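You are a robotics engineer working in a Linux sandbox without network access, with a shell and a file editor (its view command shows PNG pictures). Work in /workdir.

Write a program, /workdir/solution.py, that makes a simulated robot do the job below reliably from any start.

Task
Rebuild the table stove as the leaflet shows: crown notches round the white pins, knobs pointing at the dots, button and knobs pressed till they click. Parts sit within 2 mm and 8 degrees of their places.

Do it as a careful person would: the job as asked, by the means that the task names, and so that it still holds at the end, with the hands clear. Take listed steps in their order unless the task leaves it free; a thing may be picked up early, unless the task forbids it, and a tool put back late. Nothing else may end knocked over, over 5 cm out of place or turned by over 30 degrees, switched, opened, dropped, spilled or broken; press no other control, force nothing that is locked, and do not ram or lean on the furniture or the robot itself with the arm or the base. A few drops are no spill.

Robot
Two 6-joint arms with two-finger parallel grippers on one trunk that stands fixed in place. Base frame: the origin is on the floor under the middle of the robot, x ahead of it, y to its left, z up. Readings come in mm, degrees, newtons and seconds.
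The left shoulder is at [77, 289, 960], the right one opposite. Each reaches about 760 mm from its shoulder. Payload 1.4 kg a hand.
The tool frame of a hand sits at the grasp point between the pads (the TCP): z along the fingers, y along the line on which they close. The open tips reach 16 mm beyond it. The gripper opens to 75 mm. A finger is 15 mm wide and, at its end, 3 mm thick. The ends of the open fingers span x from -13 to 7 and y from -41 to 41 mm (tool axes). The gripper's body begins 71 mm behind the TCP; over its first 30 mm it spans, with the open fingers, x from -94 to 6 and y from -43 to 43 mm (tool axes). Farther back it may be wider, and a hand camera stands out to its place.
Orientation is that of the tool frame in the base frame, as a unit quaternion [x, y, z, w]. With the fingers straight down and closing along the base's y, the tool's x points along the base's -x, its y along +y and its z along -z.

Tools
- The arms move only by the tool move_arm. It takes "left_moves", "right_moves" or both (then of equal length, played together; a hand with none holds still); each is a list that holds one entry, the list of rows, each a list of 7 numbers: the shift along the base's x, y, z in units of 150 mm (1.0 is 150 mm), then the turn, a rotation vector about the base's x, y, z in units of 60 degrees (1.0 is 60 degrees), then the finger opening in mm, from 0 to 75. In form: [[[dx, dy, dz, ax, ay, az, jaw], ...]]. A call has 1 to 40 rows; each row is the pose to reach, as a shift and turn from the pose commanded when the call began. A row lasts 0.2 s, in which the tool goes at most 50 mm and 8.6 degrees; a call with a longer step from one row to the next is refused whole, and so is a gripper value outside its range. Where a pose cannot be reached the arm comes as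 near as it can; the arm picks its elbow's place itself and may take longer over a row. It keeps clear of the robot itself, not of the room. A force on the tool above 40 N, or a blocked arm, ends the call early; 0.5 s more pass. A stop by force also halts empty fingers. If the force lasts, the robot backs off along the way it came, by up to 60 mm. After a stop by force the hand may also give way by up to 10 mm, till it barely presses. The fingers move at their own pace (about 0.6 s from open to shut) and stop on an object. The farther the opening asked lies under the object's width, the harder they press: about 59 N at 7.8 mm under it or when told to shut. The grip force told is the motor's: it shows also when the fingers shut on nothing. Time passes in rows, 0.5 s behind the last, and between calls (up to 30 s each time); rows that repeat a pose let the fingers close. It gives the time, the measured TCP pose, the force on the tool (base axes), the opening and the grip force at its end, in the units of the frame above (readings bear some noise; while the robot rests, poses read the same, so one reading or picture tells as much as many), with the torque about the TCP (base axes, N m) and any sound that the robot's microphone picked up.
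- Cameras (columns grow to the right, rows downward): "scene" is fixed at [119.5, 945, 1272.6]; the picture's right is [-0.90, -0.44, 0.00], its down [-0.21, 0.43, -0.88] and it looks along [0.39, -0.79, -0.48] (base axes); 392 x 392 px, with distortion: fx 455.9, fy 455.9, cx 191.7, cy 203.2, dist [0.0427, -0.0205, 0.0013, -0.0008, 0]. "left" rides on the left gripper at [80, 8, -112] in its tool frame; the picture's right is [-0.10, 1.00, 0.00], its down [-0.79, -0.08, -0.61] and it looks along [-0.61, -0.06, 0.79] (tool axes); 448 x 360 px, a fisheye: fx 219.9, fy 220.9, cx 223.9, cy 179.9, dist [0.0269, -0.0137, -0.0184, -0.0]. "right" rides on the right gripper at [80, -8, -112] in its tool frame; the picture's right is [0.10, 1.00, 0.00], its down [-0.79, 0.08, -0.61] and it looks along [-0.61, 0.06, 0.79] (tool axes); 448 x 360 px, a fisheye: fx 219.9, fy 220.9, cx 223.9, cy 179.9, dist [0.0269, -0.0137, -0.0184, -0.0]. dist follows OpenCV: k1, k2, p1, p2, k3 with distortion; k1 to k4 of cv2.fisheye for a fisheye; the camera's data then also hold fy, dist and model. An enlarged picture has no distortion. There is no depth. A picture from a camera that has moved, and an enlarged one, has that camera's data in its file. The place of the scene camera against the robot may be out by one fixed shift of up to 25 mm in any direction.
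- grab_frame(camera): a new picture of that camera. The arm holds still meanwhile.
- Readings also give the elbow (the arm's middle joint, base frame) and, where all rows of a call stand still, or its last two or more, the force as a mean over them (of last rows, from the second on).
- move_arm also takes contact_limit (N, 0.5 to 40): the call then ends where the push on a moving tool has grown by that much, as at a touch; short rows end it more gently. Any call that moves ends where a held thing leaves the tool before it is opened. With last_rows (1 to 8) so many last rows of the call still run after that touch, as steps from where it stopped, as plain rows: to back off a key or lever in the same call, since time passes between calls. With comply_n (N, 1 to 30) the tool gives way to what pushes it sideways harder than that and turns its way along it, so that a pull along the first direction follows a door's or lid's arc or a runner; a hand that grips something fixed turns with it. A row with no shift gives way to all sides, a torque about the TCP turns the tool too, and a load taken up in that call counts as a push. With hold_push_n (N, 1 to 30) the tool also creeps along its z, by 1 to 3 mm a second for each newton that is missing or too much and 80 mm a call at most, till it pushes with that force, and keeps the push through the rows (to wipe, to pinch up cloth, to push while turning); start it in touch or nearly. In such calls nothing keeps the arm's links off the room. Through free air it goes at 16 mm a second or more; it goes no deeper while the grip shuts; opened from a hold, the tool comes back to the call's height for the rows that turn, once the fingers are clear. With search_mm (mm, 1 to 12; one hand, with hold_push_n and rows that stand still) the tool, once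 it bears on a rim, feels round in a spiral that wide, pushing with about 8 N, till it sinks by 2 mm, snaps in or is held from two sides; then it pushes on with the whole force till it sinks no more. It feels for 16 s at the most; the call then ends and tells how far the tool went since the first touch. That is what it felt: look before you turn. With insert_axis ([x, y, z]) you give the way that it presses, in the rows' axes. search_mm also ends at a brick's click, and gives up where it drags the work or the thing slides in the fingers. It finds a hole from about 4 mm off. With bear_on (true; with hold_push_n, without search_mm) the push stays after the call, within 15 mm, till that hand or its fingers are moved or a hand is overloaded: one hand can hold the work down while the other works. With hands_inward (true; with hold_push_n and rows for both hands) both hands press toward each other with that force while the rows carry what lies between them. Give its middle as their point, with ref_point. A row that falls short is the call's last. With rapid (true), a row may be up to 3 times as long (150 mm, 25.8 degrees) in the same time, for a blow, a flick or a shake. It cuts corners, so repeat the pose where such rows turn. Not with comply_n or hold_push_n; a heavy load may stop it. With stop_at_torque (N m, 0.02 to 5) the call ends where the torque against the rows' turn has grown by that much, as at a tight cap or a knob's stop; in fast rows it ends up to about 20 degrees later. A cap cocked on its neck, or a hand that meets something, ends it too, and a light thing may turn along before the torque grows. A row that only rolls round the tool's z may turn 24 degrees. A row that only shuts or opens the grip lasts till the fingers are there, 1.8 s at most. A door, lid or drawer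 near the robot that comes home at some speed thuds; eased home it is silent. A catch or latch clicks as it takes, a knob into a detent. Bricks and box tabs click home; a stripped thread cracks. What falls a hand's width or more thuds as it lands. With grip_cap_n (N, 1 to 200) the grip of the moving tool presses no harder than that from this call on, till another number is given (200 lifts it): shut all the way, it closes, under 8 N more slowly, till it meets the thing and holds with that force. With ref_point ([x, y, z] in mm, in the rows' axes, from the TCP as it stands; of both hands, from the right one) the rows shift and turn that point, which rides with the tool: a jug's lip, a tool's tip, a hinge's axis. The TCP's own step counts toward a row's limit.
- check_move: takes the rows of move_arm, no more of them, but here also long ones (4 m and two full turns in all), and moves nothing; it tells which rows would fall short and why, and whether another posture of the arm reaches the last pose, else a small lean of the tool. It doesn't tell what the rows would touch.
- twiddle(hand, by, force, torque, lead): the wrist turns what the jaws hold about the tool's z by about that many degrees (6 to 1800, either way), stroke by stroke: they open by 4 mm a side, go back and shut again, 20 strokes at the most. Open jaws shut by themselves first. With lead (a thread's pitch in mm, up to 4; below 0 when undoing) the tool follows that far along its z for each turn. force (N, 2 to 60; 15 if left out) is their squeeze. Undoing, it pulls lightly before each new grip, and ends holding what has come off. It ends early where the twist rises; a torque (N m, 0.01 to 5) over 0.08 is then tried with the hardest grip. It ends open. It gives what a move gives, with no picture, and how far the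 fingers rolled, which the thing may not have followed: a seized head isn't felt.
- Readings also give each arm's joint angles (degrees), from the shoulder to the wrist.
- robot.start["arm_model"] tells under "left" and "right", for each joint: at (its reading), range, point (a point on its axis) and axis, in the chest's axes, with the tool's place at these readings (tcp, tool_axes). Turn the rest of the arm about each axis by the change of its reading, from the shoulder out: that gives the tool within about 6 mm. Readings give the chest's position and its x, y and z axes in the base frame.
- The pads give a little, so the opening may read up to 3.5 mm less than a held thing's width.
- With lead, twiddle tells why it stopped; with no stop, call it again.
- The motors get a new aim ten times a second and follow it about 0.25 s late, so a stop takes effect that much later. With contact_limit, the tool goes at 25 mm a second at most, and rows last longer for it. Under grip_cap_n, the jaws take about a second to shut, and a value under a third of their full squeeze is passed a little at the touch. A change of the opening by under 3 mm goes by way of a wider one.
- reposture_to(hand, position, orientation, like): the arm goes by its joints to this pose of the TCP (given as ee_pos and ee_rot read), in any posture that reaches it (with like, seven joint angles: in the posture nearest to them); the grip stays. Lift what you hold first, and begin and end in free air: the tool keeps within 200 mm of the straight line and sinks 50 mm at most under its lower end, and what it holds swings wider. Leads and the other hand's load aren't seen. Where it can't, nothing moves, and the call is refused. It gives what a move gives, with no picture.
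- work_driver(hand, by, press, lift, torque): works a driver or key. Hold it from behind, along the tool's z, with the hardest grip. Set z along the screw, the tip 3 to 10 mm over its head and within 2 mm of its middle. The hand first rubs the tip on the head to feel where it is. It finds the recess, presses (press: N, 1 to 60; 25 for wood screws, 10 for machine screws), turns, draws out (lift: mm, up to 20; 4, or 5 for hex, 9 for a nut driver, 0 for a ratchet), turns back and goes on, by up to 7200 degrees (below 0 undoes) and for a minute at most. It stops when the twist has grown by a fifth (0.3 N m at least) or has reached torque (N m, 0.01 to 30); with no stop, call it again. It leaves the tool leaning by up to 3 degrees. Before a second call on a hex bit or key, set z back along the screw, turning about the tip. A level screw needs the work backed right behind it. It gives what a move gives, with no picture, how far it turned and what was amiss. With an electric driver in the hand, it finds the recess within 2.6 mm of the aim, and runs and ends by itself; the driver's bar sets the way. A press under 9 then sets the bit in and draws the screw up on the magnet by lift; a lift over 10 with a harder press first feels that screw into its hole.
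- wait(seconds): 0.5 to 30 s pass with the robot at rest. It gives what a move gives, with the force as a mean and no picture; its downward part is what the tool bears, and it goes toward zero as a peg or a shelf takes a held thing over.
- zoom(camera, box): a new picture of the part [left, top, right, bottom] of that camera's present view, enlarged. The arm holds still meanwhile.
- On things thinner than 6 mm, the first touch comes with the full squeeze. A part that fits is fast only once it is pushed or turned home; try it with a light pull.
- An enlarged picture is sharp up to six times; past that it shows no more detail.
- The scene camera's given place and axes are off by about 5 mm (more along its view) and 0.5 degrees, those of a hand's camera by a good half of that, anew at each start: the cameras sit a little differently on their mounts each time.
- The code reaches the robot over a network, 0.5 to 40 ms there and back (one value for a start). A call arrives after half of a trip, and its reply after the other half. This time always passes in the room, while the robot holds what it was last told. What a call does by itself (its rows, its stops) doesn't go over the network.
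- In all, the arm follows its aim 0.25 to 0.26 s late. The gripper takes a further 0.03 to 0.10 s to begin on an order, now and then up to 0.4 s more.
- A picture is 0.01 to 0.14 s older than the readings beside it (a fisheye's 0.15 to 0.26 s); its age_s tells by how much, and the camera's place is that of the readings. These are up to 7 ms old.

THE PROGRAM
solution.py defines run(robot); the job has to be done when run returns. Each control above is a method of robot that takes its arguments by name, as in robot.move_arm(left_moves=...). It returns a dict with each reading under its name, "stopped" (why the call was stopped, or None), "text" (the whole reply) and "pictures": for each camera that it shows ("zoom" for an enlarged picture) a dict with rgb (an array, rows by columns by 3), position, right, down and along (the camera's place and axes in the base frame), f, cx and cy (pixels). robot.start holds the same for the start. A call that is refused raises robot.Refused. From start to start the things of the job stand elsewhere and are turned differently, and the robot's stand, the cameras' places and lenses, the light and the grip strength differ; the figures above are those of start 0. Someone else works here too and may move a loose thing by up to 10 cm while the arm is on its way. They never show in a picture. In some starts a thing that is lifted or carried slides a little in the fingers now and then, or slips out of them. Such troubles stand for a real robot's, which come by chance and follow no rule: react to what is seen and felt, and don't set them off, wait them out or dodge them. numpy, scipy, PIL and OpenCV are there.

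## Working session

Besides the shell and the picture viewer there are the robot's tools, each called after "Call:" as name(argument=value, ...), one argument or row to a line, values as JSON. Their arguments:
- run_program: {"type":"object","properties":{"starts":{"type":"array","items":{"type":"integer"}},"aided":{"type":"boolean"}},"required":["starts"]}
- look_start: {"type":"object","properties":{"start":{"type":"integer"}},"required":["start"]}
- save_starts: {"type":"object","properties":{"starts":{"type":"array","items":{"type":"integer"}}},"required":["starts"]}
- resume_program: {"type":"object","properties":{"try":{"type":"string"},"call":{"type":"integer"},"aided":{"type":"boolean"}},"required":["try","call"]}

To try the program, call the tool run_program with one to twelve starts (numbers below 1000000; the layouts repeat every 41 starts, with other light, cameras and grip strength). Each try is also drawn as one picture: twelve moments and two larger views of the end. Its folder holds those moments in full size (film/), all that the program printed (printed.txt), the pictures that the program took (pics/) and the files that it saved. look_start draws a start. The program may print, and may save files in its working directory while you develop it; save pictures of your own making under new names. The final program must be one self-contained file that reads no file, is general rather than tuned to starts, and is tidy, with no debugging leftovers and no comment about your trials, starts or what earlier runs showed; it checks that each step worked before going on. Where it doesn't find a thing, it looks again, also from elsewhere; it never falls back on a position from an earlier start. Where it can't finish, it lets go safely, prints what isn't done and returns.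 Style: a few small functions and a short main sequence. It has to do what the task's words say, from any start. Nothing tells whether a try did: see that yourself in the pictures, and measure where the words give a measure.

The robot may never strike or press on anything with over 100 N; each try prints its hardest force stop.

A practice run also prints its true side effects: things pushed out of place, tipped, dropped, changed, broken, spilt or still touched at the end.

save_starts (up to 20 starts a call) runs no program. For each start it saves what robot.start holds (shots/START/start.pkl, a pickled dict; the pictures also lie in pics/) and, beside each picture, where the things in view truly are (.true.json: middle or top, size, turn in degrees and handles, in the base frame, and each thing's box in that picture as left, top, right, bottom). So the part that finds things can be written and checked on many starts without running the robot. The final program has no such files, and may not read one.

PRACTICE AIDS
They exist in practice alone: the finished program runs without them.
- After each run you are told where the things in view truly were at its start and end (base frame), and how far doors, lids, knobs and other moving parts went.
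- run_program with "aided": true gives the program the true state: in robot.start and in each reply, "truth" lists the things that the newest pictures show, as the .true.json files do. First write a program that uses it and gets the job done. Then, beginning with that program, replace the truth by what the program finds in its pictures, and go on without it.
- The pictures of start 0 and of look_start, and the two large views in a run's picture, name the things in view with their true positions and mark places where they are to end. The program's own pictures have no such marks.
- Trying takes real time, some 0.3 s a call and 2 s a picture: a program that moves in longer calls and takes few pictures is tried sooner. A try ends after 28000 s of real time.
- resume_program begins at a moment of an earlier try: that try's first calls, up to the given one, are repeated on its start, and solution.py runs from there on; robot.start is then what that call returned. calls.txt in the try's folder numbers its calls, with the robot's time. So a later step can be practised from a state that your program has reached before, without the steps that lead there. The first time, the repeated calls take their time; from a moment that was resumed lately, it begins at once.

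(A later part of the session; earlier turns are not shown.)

Call:
run_program(
  starts=[1026,1029,1032,1035,1038,1041,1045,1048,1051,1054,1057,1063],
)

```text
start 1026: the program ran to its end; ended at 1177 s after 755 calls; force stops 0; side effects: none; picture: runs/041_start1026/film.png
truly, at the start (base frame, mm): table stove middle [436.0, 181.0, 784.0], turned -89.0 degrees; large burner crown middle [496.0, -59.0, 761.0], turned 26.0 degrees; large flame ring middle [439.0, -185.0, 753.0], turned -70.0 degrees; large stove cap middle [333.0, -170.0, 754.0], turned 45.0 degrees; stove pan support middle [542.0, 553.0, 771.0], turned -137.0 degrees; small burner crown middle [539.0, -289.0, 753.0], turned -58.0 degrees; small flame ring middle [460.0, -283.0, 745.0], turned 173.0 degrees; small stove cap middle [364.0, -314.0, 746.0], turned -167.0 degrees; stove pan support middle [333.0, 571.0, 771.0], turned 108.0 degrees; stove knob middle [341.0, -70.0, 758.0], turned -73.0 degrees; stove knob middle [268.0, -159.0, 758.0], turned 90.0 degrees; spark button middle [387.0, -274.0, 749.0], turned -8.0 degrees; burner board middle [410.0, -145.0, 747.0], turned -90.0 degrees
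truly, at the end (base frame, mm): table stove middle [436.0, 181.0, 784.0], turned -89.0 degrees; large burner crown middle [452.0, 270.0, 817.0], turned -89.0 degrees; large flame ring middle [452.0, 271.0, 830.0], turned -33.0 degrees; large stove cap middle [452.0, 271.0, 836.0], turned -120.0 degrees; stove pan support middle [452.0, 269.0, 829.0], turned -179.0 degrees; small burner crown middle [456.0, 94.0, 817.0], turned -89.0 degrees; small flame ring middle [456.0, 94.0, 830.0], turned -88.0 degrees; small stove cap middle [455.0, 94.0, 836.0], turned -138.0 degrees; stove pan support middle [456.0, 93.0, 829.0], turned 1.0 degrees; stove knob middle [341.0, 91.0, 813.0], turned -89.0 degrees; stove knob middle [336.0, 267.0, 813.0], turned -89.0 degrees; spark button middle [339.0, 179.0, 811.0], turned -69.0 degrees; support board middle [424.0, 478.0, 744.0], turned -90.0 degrees; burner board middle [410.0, -145.0, 747.0], turned -90.0 degrees
Trying again: the small cap is not where it lay
The stove is rebuilt.

start 1029: the program ran to its end; ended at 1008 s after 599 calls; force stops 0; side effects: none; picture: runs/041_start1029/film.png
truly, at the start (base frame, mm): table stove middle [535.0, 80.0, 784.0], turned -90.0 degrees; large burner crown middle [620.0, -234.0, 761.0], turned 171.0 degrees; large flame ring middle [407.0, -447.0, 745.0], turned 88.0 degrees; large stove cap middle [339.0, -83.0, 746.0], turned -173.0 degrees; stove pan support middle [640.0, 462.0, 771.0], turned 150.0 degrees; small burner crown middle [583.0, -350.0, 761.0], turned -74.0 degrees; small flame ring middle [345.0, -205.0, 745.0], turned 63.0 degrees; small stove cap middle [478.0, -279.0, 754.0], turned 14.0 degrees; stove pan support middle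 [397.0, 370.0, 775.0], turned 163.0 degrees; stove knob middle [444.0, -140.0, 758.0], turned -169.0 degrees; stove knob middle [354.0, -265.0, 755.0], turned 16.0 degrees; spark button middle [468.0, -348.0, 756.0], turned -135.0 degrees; burner board middle [510.0, -245.0, 747.0], turned -90.0 degrees
truly, at the end (base frame, mm): table stove middle [535.0, 80.0, 784.0], turned -90.0 degrees; large burner crown middle [553.0, 169.0, 817.0], turned -90.0 degrees; large flame ring middle [554.0, 168.0, 830.0], turned -10.0 degrees; large stove cap middle [554.0, 168.0, 836.0], turned -148.0 degrees; stove pan support middle [553.0, -8.0, 829.0], turned 90.0 degrees; small burner crown middle [553.0, -7.0, 817.0], turned -90.0 degrees; small flame ring middle [554.0, -7.0, 830.0], turned 119.0 degrees; small stove cap middle [554.0, -7.0, 836.0], turned 28.0 degrees; stove pan support middle [553.0, 168.0, 829.0], turned -90.0 degrees; stove knob middle [438.0, 168.0, 813.0], turned -90.0 degrees; stove knob middle [438.0, -8.0, 813.0], turned -90.0 degrees; spark button middle [438.0, 80.0, 811.0], turned 111.0 degrees; burner board middle [510.0, -245.0, 747.0], turned -90.0 degrees; support board middle [516.0, 391.0, 744.0], turned -91.0 degrees
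Trying again: the button is not where it lay
The stove is rebuilt.

start 1032: the program ran to its end; ended at 515 s after 281 calls; force stops 0; side effects: none; picture: runs/041_start1032/film.png
truly, at the start (base frame, mm): table stove middle [504.0, 177.0, 784.0], turned -92.0 degrees; large burner crown middle [559.0, -89.0, 761.0], turned 39.0 degrees; large flame ring middle [677.0, -112.0, 745.0], turned 33.0 degrees; large stove cap middle [304.0, 19.0, 746.0], turned -139.0 degrees; stove pan support middle [590.0, 540.0, 771.0], turned 36.0 degrees; small burner crown middle [504.0, -364.0, 753.0], turned -162.0 degrees; small flame ring middle [723.0, -181.0, 745.0], turned 57.0 degrees; small stove cap middle [304.0, -208.0, 747.0], turned -155.0 degrees; stove pan support middle [385.0, 575.0, 771.0], turned -154.0 degrees; stove knob middle [304.0, -57.0, 755.0], turned 11.0 degrees; stove knob middle [399.0, -157.0, 758.0], turned -53.0 degrees; spark button middle [535.0, -295.0, 748.0], turned -38.0 degrees; burner board middle [460.0, -145.0, 747.0], turned -90.0 degrees; support board middle [473.0, 480.0, 744.0], turned -90.0 degrees
truly, at the end (base frame, mm): table stove middle [504.0, 177.0, 784.0], turned -92.0 degrees; large burner crown middle [524.0, 264.0, 817.0], turned -92.0 degrees; large flame ring middle [752.0, -106.0, 745.0], turned 38.0 degrees; large stove cap middle [304.0, 19.0, 746.0], turned -139.0 degrees; stove pan support middle [590.0, 540.0, 771.0], turned 36.0 degrees; small burner crown middle [518.0, 89.0, 817.0], turned -92.0 degrees; small flame ring middle [723.0, -181.0, 745.0], turned 57.0 degrees; small stove cap middle [304.0, -208.0, 747.0], turned -155.0 degrees; stove pan support middle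 [385.0, 575.0, 771.0], turned -154.0 degrees; stove knob middle [304.0, -57.0, 755.0], turned 11.0 degrees; stove knob middle [399.0, -157.0, 758.0], turned -53.0 degrees; spark button middle [535.0, -295.0, 748.0], turned -38.0 degrees; support board middle [473.0, 480.0, 744.0], turned -90.0 degrees; burner board middle [460.0, -145.0, 747.0], turned -90.0 degrees
Trying again: the large flame ring is not where it lay
Trying again: no grip was found for the large flame ring
Trying again: no grip was found for the large flame ring
Trying again: no grip was found for the large flame ring
Trying again: no grip was found for the large flame ring
Trying again: no grip was found for the large flame ring
Trying again: no grip was found for the large flame ring
Trying again: no grip was found for the large flame ring
Trying again: no grip was found for the large flame ring
Trying again: no grip was found for the large flame ring
Trying again: no grip was found for the large flame ring
Trying again: no grip was found for the large flame ring
Trying again: no grip was found for the large flame ring
Trying again: no grip was found for the large flame ring
Trying again: no grip was found for the large flame ring
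Trying again: no grip was found for the large flame ring
Trying again: no grip was found for the large flame ring
Trying again: no grip was found for the large flame ring
Trying again: no grip was found for the large flame ring
Trying again: no grip was found for the large flame ring
Trying again: no grip was found for the large flame ring
Trying again: no grip was found for the large flame ring
Trying again: no grip was found for the large flame ring
Trying again: no grip was found for the large flame ring
Not done: large flame ring, small flame ring, large cap, small cap, pan support, pan support, knob, button, knob

start 1035: the program ran to its end; ended at 1155 s after 778 calls; force stops 0; side effects: none; picture: runs/041_start1035/film.png
truly, at the start (base frame, mm): table stove middle [463.0, 177.0, 784.0], turned -87.0 degrees; large burner crown middle [617.0, -96.0, 753.0], turned -67.0 degrees; large flame ring middle [656.0, -283.0, 745.0], turned -172.0 degrees; large stove cap middle [367.0, -167.0, 754.0], turned -147.0 degrees; stove pan support middle [548.0, 551.0, 771.0], turned 98.0 degrees; small burner crown middle [585.0, -241.0, 761.0], turned 16.0 degrees; small flame ring middle [295.0, -69.0, 745.0], turned -130.0 degrees; small stove cap middle [347.0, -289.0, 746.0], turned -13.0 degrees; stove pan support middle [342.0, 471.0, 775.0], turned -94.0 degrees; stove knob middle [411.0, -73.0, 758.0], turned -170.0 degrees; stove knob middle [282.0, -185.0, 750.0], turned 165.0 degrees; spark button middle [426.0, -232.0, 756.0], turned 101.0 degrees; burner board middle [460.0, -145.0, 747.0], turned -90.0 degrees; support board middle [460.0, 480.0, 744.0], turned -90.0 degrees
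truly, at the end (base frame, mm): table stove middle [463.0, 177.0, 784.0], turned -87.0 degrees; large burner crown middle [475.0, 265.0, 817.0], turned -86.0 degrees; large flame ring middle [475.0, 265.0, 830.0], turned -116.0 degrees; large stove cap middle [475.0, 264.0, 836.0], turned 138.0 degrees; stove pan support middle [476.0, 265.0, 829.0], turned 3.0 degrees; small burner crown middle [485.0, 89.0, 817.0], turned -86.0 degrees; small flame ring middle [485.0, 89.0, 830.0], turned 107.0 degrees; small stove cap middle [486.0, 90.0, 836.0], turned -17.0 degrees; stove pan support middle [486.0, 90.0, 829.0], turned -87.0 degrees; stove knob middle [361.0, 259.0, 813.0], turned -86.0 degrees; stove knob middle [371.0, 83.0, 813.0], turned -86.0 degrees; spark button middle [366.0, 171.0, 811.0], turned -172.0 degrees; support board middle [460.0, 480.0, 744.0], turned -90.0 degrees; burner board middle [460.0, -145.0, 747.0], turned -90.0 degrees
Trying again: the small crown is not where it lay
The stove is rebuilt.

start 1038: the program ran to its end; ended at 1243 s after 792 calls; force stops 0; side effects: none; picture: runs/041_start1038/film.png
truly, at the start (base frame, mm): table stove middle [557.0, 165.0, 784.0], turned -90.0 degrees; large burner crown middle [588.0, -138.0, 761.0], turned 68.0 degrees; large flame ring middle [600.0, -264.0, 751.0], turned 91.0 degrees; large stove cap middle [516.0, -263.0, 751.0], turned -175.0 degrees; stove pan support middle [662.0, 543.0, 771.0], turned -50.0 degrees; small burner crown middle [720.0, -194.0, 753.0], turned -91.0 degrees; small flame ring middle [350.0, 79.0, 745.0], turned -28.0 degrees; small stove cap middle [445.0, -265.0, 750.0], turned -113.0 degrees; stove pan support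 middle [411.0, 483.0, 775.0], turned 85.0 degrees; stove knob middle [440.0, -95.0, 758.0], turned 128.0 degrees; stove knob middle [441.0, -154.0, 758.0], turned 107.0 degrees; spark button middle [353.0, -283.0, 748.0], turned 9.0 degrees
truly, at the end (base frame, mm): table stove middle [557.0, 165.0, 784.0], turned -90.0 degrees; large burner crown middle [575.0, 253.0, 817.0], turned -90.0 degrees; large flame ring middle [574.0, 253.0, 830.0], turned -168.0 degrees; large stove cap middle [574.0, 252.0, 836.0], turned 55.0 degrees; stove pan support middle [575.0, 77.0, 829.0], turned -90.0 degrees; small burner crown middle [574.0, 77.0, 817.0], turned -90.0 degrees; small flame ring middle [575.0, 77.0, 830.0], turned -33.0 degrees; small stove cap middle [575.0, 78.0, 836.0], turned 119.0 degrees; stove pan support middle [575.0, 252.0, 829.0], turned 0.0 degrees; stove knob middle [460.0, 77.0, 813.0], turned -90.0 degrees; stove knob middle [460.0, 253.0, 813.0], turned -91.0 degrees; spark button middle [460.0, 165.0, 811.0], turned -121.0 degrees; support board middle [517.0, 492.0, 744.0], turned -90.0 degrees; burner board middle [510.0, -145.0, 747.0], turned -90.0 degrees
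Trying again: the small crown is not where it lay
The stove is rebuilt.

start 1041: the program ran to its end; ended at 993 s after 624 calls; force stops 0; side effects: none; picture: runs/041_start1041/film.png
truly, at the start (base frame, mm): table stove middle [486.0, 122.0, 784.0], turned -87.0 degrees; large burner crown middle [588.0, -119.0, 761.0], turned 81.0 degrees; large flame ring middle [431.0, -332.0, 745.0], turned -40.0 degrees; large stove cap middle [295.0, -16.0, 746.0], turned -36.0 degrees; stove pan support middle [582.0, 476.0, 771.0], turned 44.0 degrees; small burner crown middle [550.0, -382.0, 753.0], turned 128.0 degrees; small flame ring middle [506.0, -148.0, 753.0], turned 147.0 degrees; small stove cap middle [286.0, -227.0, 746.0], turned -39.0 degrees; stove pan support middle [374.0, 489.0, 771.0], turned -4.0 degrees; stove knob middle [318.0, -128.0, 758.0], turned -27.0 degrees; stove knob middle [392.0, -161.0, 758.0], turned 80.0 degrees; spark button middle [338.0, -350.0, 748.0], turned -113.0 degrees; burner board middle [460.0, -195.0, 747.0], turned -90.0 degrees; support board middle [454.0, 414.0, 744.0], turned -89.0 degrees
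truly, at the end (base frame, mm): table stove middle [486.0, 122.0, 784.0], turned -87.0 degrees; large burner crown middle [500.0, 210.0, 817.0], turned -88.0 degrees; large flame ring middle [501.0, 210.0, 830.0], turned -143.0 degrees; large stove cap middle [501.0, 211.0, 836.0], turned -31.0 degrees; stove pan support middle [501.0, 210.0, 829.0], turned 3.0 degrees; small burner crown middle [508.0, 34.0, 817.0], turned -87.0 degrees; small flame ring middle [509.0, 34.0, 830.0], turned -166.0 degrees; small stove cap middle [509.0, 33.0, 836.0], turned 109.0 degrees; stove pan support middle [509.0, 35.0, 829.0], turned -87.0 degrees; stove knob middle [385.0, 205.0, 813.0], turned -87.0 degrees; stove knob middle [394.0, 29.0, 813.0], turned -87.0 degrees; spark button middle [389.0, 117.0, 811.0], turned -127.0 degrees; support board middle [454.0, 414.0, 744.0], turned -89.0 degrees; burner board middle [460.0, -195.0, 747.0], turned -90.0 degrees
The stove is rebuilt.

start 1045: the program ran to its end; ended at 1038 s after 682 calls; force stops 0; side effects: none; picture: runs/041_start1045/film.png
truly, at the start (base frame, mm): table stove middle [499.0, 144.0, 784.0], turned -89.0 degrees; large burner crown middle [617.0, -139.0, 753.0], turned 14.0 degrees; large flame ring middle [314.0, -349.0, 745.0], turned -100.0 degrees; large stove cap middle [352.0, -207.0, 754.0], turned -2.0 degrees; stove pan support middle [652.0, 443.0, 771.0], turned -173.0 degrees; small burner crown middle [727.0, -254.0, 753.0], turned -30.0 degrees; small flame ring middle [327.0, 13.0, 745.0], turned -79.0 degrees; small stove cap middle [472.0, -315.0, 747.0], turned 12.0 degrees; stove pan support middle [414.0, 497.0, 771.0], turned -5.0 degrees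; stove knob middle [308.0, -124.0, 756.0], turned -143.0 degrees; stove knob middle [447.0, -184.0, 758.0], turned 67.0 degrees; spark button middle [393.0, -329.0, 748.0], turned -59.0 degrees; burner board middle [460.0, -195.0, 747.0], turned -90.0 degrees
truly, at the end (base frame, mm): table stove middle [499.0, 144.0, 784.0], turned -89.0 degrees; large burner crown middle [515.0, 232.0, 817.0], turned -89.0 degrees; large flame ring middle [515.0, 232.0, 830.0], turned 99.0 degrees; large stove cap middle [515.0, 233.0, 836.0], turned 53.0 degrees; stove pan support middle [515.0, 231.0, 829.0], turned -179.0 degrees; small burner crown middle [518.0, 57.0, 817.0], turned -89.0 degrees; small flame ring middle [517.0, 57.0, 830.0], turned -94.0 degrees; small stove cap middle [517.0, 56.0, 836.0], turned -139.0 degrees; stove pan support middle [519.0, 56.0, 829.0], turned -89.0 degrees; stove knob middle [400.0, 230.0, 813.0], turned -89.0 degrees; stove knob middle [403.0, 54.0, 813.0], turned -89.0 degrees; spark button middle [402.0, 142.0, 811.0], turned -65.0 degrees; burner board middle [460.0, -195.0, 747.0], turned -90.0 degrees; support board middle [469.0, 444.0, 744.0], turned -91.0 degrees
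The stove is rebuilt.

start 1048: the program ran to its end; ended at 997 s after 632 calls; force stops 0; side effects: none; picture: runs/041_start1048/film.png
truly, at the start (base frame, mm): table stove middle [420.0, 178.0, 784.0], turned 85.0 degrees; large burner crown middle [560.0, -73.0, 761.0], turned 60.0 degrees; large flame ring middle [397.0, -329.0, 745.0], turned -161.0 degrees; large stove cap middle [555.0, -199.0, 754.0], turned -65.0 degrees; stove pan support middle [634.0, 493.0, 771.0], turned 18.0 degrees; small burner crown middle [673.0, -299.0, 753.0], turned -119.0 degrees; small flame ring middle [302.0, -99.0, 750.0], turned -169.0 degrees; small stove cap middle [484.0, -81.0, 757.0], turned -84.0 degrees; stove pan support middle [367.0, 564.0, 771.0], turned 108.0 degrees; stove knob middle [383.0, -103.0, 758.0], turned -176.0 degrees; stove knob middle [331.0, -178.0, 758.0], turned 125.0 degrees; spark button middle [334.0, -245.0, 756.0], turned -134.0 degrees; burner board middle [460.0, -145.0, 747.0], turned -90.0 degrees
truly, at the end (base frame, mm): table stove middle [420.0, 178.0, 784.0], turned 85.0 degrees; large burner crown middle [395.0, 92.0, 817.0], turned 85.0 degrees; large flame ring middle [394.0, 92.0, 830.0], turned -125.0 degrees; large stove cap middle [394.0, 91.0, 836.0], turned -59.0 degrees; stove pan support middle [395.0, 92.0, 829.0], turned -95.0 degrees; small burner crown middle [411.0, 268.0, 817.0], turned 85.0 degrees; small flame ring middle [410.0, 268.0, 830.0], turned -164.0 degrees; small stove cap middle [410.0, 268.0, 836.0], turned 144.0 degrees; stove pan support middle [411.0, 267.0, 829.0], turned -5.0 degrees; stove knob middle [525.0, 257.0, 813.0], turned 85.0 degrees;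 stove knob middle [509.0, 82.0, 813.0], turned 86.0 degrees; spark button middle [517.0, 170.0, 811.0], turned 111.0 degrees; support board middle [460.0, 480.0, 744.0], turned -90.0 degrees; burner board middle [460.0, -145.0, 747.0], turned -90.0 degrees
The stove is rebuilt.

start 1051: the program ran to its end; ended at 1042 s after 690 calls; force stops 0; side effects: none; picture: runs/041_start1051/film.png
truly, at the start (base frame, mm): table stove middle [485.0, 130.0, 784.0], turned -90.0 degrees; large burner crown middle [535.0, -122.0, 761.0], turned 0.0 degrees; large flame ring middle [301.0, -296.0, 750.0], turned -164.0 degrees; large stove cap middle [457.0, -103.0, 760.0], turned -167.0 degrees; stove pan support middle [526.0, 416.0, 775.0], turned 104.0 degrees; small burner crown middle [723.0, -340.0, 753.0], turned 130.0 degrees; small flame ring middle [317.0, -85.0, 751.0], turned -17.0 degrees; small stove cap middle [643.0, -280.0, 746.0], turned 91.0 degrees; stove pan support middle [332.0, 525.0, 771.0], turned 45.0 degrees; stove knob middle [395.0, -124.0, 758.0], turned -175.0 degrees; stove knob middle [372.0, -299.0, 758.0], turned -77.0 degrees; spark button middle [336.0, -354.0, 748.0], turned -61.0 degrees; burner board middle [460.0, -195.0, 747.0], turned -90.0 degrees; support board middle [463.0, 440.0, 744.0], turned -92.0 degrees
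truly, at the end (base frame, mm): table stove middle [485.0, 130.0, 784.0], turned -90.0 degrees; large burner crown middle [503.0, 218.0, 817.0], turned -90.0 degrees; large flame ring middle [504.0, 219.0, 830.0], turned 106.0 degrees; large stove cap middle [504.0, 219.0, 836.0], turned 64.0 degrees; stove pan support middle [504.0, 42.0, 829.0], turned 90.0 degrees; small burner crown middle [503.0, 42.0, 817.0], turned -90.0 degrees; small flame ring middle [504.0, 42.0, 830.0], turned -104.0 degrees; small stove cap middle [504.0, 42.0, 836.0], turned 126.0 degrees; stove pan support middle [504.0, 218.0, 829.0], turned -90.0 degrees; stove knob middle [388.0, 218.0, 813.0], turned -90.0 degrees; stove knob middle [388.0, 42.0, 813.0], turned -90.0 degrees; spark button middle [388.0, 130.0, 811.0], turned -78.0 degrees; burner board middle [460.0, -195.0, 747.0], turned -90.0 degrees; support board middle [463.0, 440.0, 744.0], turned -92.0 degrees
The stove is rebuilt.

start 1054: the program ran to its end; ended at 1227 s after 749 calls; force stops 0; side effects: none; picture: runs/041_start1054/film.png
truly, at the start (base frame, mm): table stove middle [477.0, 226.0, 784.0], turned -90.0 degrees; large burner crown middle [545.0, -67.0, 761.0], turned -58.0 degrees; large flame ring middle [323.0, -262.0, 745.0], turned 90.0 degrees; large stove cap middle [475.0, -240.0, 746.0], turned 40.0 degrees; stove pan support middle [592.0, 582.0, 771.0], turned 164.0 degrees; small burner crown middle [618.0, -164.0, 753.0], turned 107.0 degrees; small flame ring middle [690.0, -218.0, 745.0], turned -152.0 degrees; small stove cap middle [455.0, -120.0, 754.0], turned 98.0 degrees; stove pan support middle [324.0, 564.0, 775.0], turned 101.0 degrees;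 stove knob middle [310.0, 47.0, 750.0], turned 96.0 degrees; stove knob middle [275.0, -112.0, 750.0], turned 14.0 degrees; spark button middle [330.0, -177.0, 756.0], turned 95.0 degrees; burner board middle [460.0, -95.0, 747.0], turned -90.0 degrees
truly, at the end (base frame, mm): table stove middle [477.0, 226.0, 784.0], turned -90.0 degrees; large burner crown middle [495.0, 314.0, 817.0], turned -90.0 degrees; large flame ring middle [495.0, 314.0, 830.0], turned -139.0 degrees; large stove cap middle [495.0, 314.0, 836.0], turned 119.0 degrees; stove pan support middle [496.0, 314.0, 829.0], turned -90.0 degrees; small burner crown middle [494.0, 138.0, 817.0], turned -90.0 degrees; small flame ring middle [494.0, 138.0, 830.0], turned 68.0 degrees; small stove cap middle [494.0, 139.0, 836.0], turned -103.0 degrees; stove pan support middle [494.0, 138.0, 829.0], turned 180.0 degrees; stove knob middle [380.0, 314.0, 813.0], turned -90.0 degrees; stove knob middle [380.0, 138.0, 813.0], turned -90.0 degrees; spark button middle [380.0, 226.0, 811.0], turned 140.0 degrees; support board middle [445.0, 536.0, 744.0], turned -97.0 degrees; burner board middle [460.0, -95.0, 747.0], turned -90.0 degrees
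Trying again: the part slipped out of the fingers
Trying again: the part slipped out of the fingers
Trying again: the part slipped out of the fingers
The stove is rebuilt.

start 1057: the program ran to its end; ended at 956 s after 626 calls; force stops 0; side effects: none; picture: runs/041_start1057/film.png
truly, at the start (base frame, mm): table stove middle [418.0, 277.0, 784.0], turned -94.0 degrees; large burner crown middle [478.0, 23.0, 761.0], turned -158.0 degrees; large flame ring middle [551.0, -83.0, 753.0], turned -81.0 degrees; large stove cap middle [320.0, 34.0, 754.0], turned -168.0 degrees; stove pan support middle [559.0, 649.0, 771.0], turned 121.0 degrees; small burner crown middle [574.0, -206.0, 753.0], turned -177.0 degrees; small flame ring middle [351.0, -142.0, 753.0], turned -116.0 degrees; small stove cap middle [341.0, -43.0, 754.0], turned -57.0 degrees; stove pan support middle [309.0, 670.0, 771.0], turned -169.0 degrees; stove knob middle [256.0, 22.0, 755.0], turned 10.0 degrees; stove knob middle [242.0, -127.0, 750.0], turned -135.0 degrees; spark button middle [391.0, -193.0, 748.0], turned 50.0 degrees; burner board middle [410.0, -45.0, 747.0], turned -90.0 degrees; support board middle [405.0, 598.0, 744.0], turned -85.0 degrees; stove leaflet middle [706.0, 222.0, 873.0], turned -90.0 degrees
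truly, at the end (base frame, mm): table stove middle [418.0, 277.0, 784.0], turned -94.0 degrees; large burner crown middle [442.0, 364.0, 817.0], turned -94.0 degrees; large flame ring middle [442.0, 365.0, 830.0], turned 164.0 degrees; large stove cap middle [442.0, 365.0, 836.0], turned 157.0 degrees; stove pan support middle [430.0, 187.0, 829.0], turned -4.0 degrees; small burner crown middle [430.0, 188.0, 817.0], turned -95.0 degrees; small flame ring middle [430.0, 188.0, 830.0], turned -71.0 degrees; small stove cap middle [430.0, 187.0, 836.0], turned -12.0 degrees; stove pan support middle [443.0, 363.0, 829.0], turned 176.0 degrees; stove knob middle [315.0, 196.0, 813.0], turned -95.0 degrees; stove knob middle [327.0, 372.0, 813.0], turned -94.0 degrees; spark button middle [321.0, 284.0, 811.0], turned -46.0 degrees; support board middle [405.0, 598.0, 744.0], turned -85.0 degrees
The stove is rebuilt.

start 1063: the program ran to its end; ended at 990 s after 670 calls; force stops 0; side effects: none; picture: runs/041_start1063/film.png
truly, at the start (base frame, mm): table stove middle [390.0, 194.0, 784.0], turned -89.0 degrees; large burner crown middle [417.0, -127.0, 761.0], turned 62.0 degrees; large flame ring middle [424.0, -317.0, 745.0], turned -15.0 degrees; large stove cap middle [354.0, -315.0, 746.0], turned 90.0 degrees; stove pan support middle [484.0, 514.0, 771.0], turned -102.0 degrees; small burner crown middle [460.0, -220.0, 761.0], turned -160.0 degrees; small flame ring middle [337.0, -48.0, 753.0], turned 100.0 degrees; small stove cap middle [182.0, -28.0, 746.0], turned 127.0 degrees; stove pan support middle [260.0, 572.0, 771.0], turned 94.0 degrees; stove knob middle [280.0, -160.0, 758.0], turned -172.0 degrees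; stove knob middle [177.0, -172.0, 750.0], turned -26.0 degrees; spark button middle [255.0, -311.0, 748.0], turned 33.0 degrees; burner board middle [360.0, -145.0, 747.0], turned -90.0 degrees; stove leaflet middle [653.0, 160.0, 873.0], turned -88.0 degrees
truly, at the end (base frame, mm): table stove middle [390.0, 194.0, 784.0], turned -89.0 degrees; large burner crown middle [405.0, 282.0, 817.0], turned -89.0 degrees; large flame ring middle [405.0, 282.0, 830.0], turned -67.0 degrees; large stove cap middle [406.0, 283.0, 836.0], turned -131.0 degrees; stove pan support middle [406.0, 281.0, 829.0], turned -179.0 degrees; small burner crown middle [410.0, 106.0, 817.0], turned -88.0 degrees; small flame ring middle [409.0, 107.0, 830.0], turned 86.0 degrees; small stove cap middle [409.0, 107.0, 836.0], turned 2.0 degrees; stove pan support middle [409.0, 106.0, 829.0], turned 1.0 degrees; stove knob middle [295.0, 103.0, 813.0], turned -89.0 degrees; stove knob middle [290.0, 279.0, 813.0], turned -89.0 degrees; spark button middle [293.0, 191.0, 811.0], turned 92.0 degrees; support board middle [332.0, 487.0, 744.0], turned -89.0 degrees; burner board middle [360.0, -145.0, 747.0], turned -90.0 degrees
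The stove is rebuilt.
```

View /workdir/runs/041_start1032/film.png

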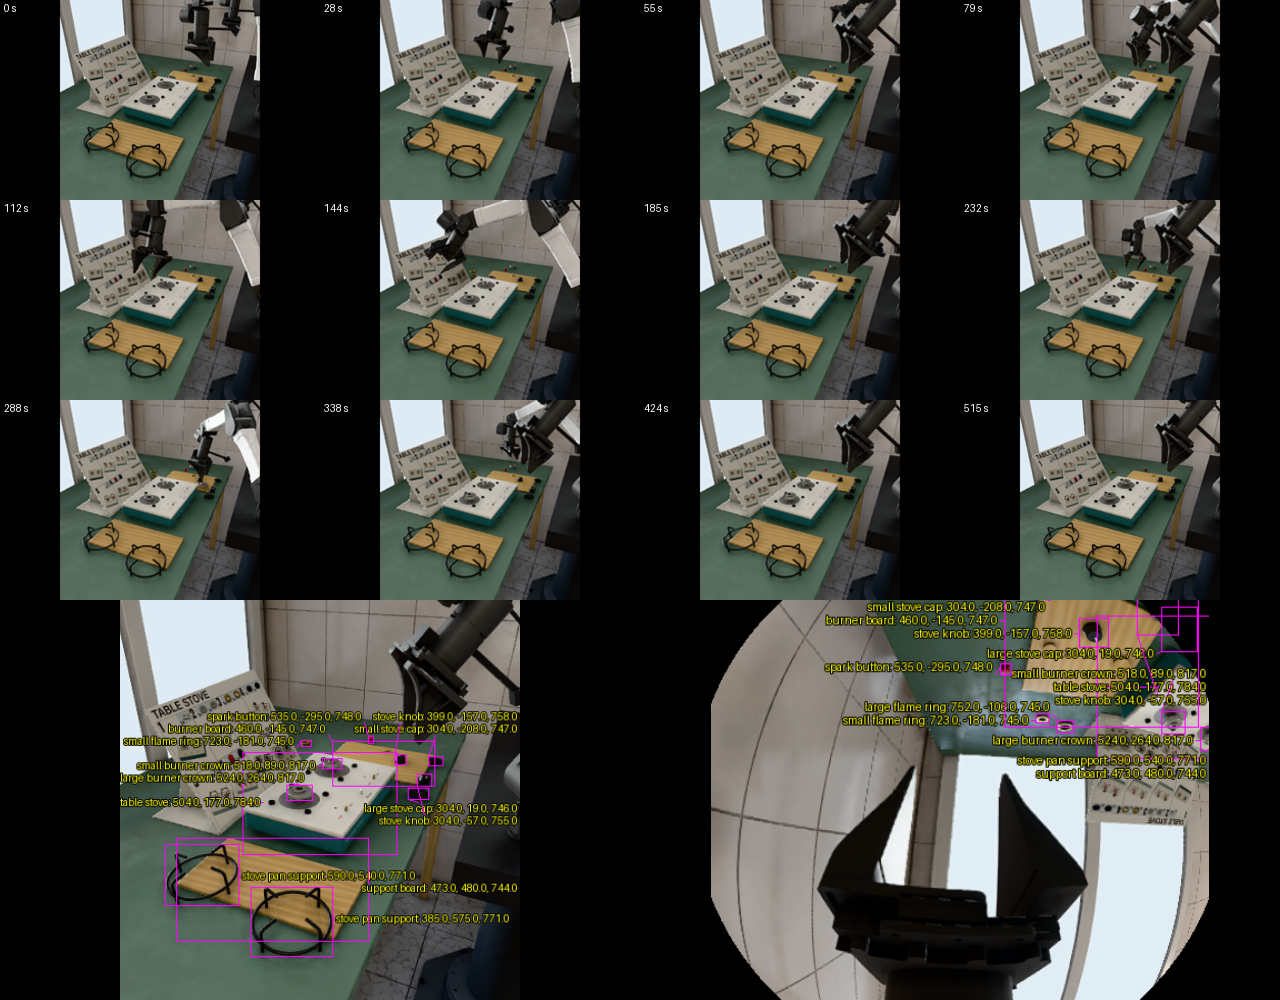

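```bash
cd /workdir; ls src; wc -l src/*; ls runs/041_start1032; ls runs/041_start1032/pics | wc -l; sed -n 1,5p runs/041_start1032/calls.txt | cut -c1-300
```

```text
s1_geo.py
s2_kin.py
s3_shape.py
s4_things.py
s5_view.py
s6_arm.py
s7_cal.py
s8_bench.py
s9a_plan.py
s9b_act.py
  103 src/s1_geo.py
   49 src/s2_kin.py
  105 src/s3_shape.py
  174 src/s4_things.py
  178 src/s5_view.py
  180 src/s6_arm.py
  148 src/s7_cal.py
  406 src/s8_bench.py
  175 src/s9a_plan.py
  431 src/s9b_act.py
 1949 total
calls.txt
film
film.png
pics
printed.txt
solution.py
194
1 4.2 s move_arm
2 8.5 s move_arm
3 8.5 s zoom
4 13.8 s move_arm
5 17.9 s move_arm
```

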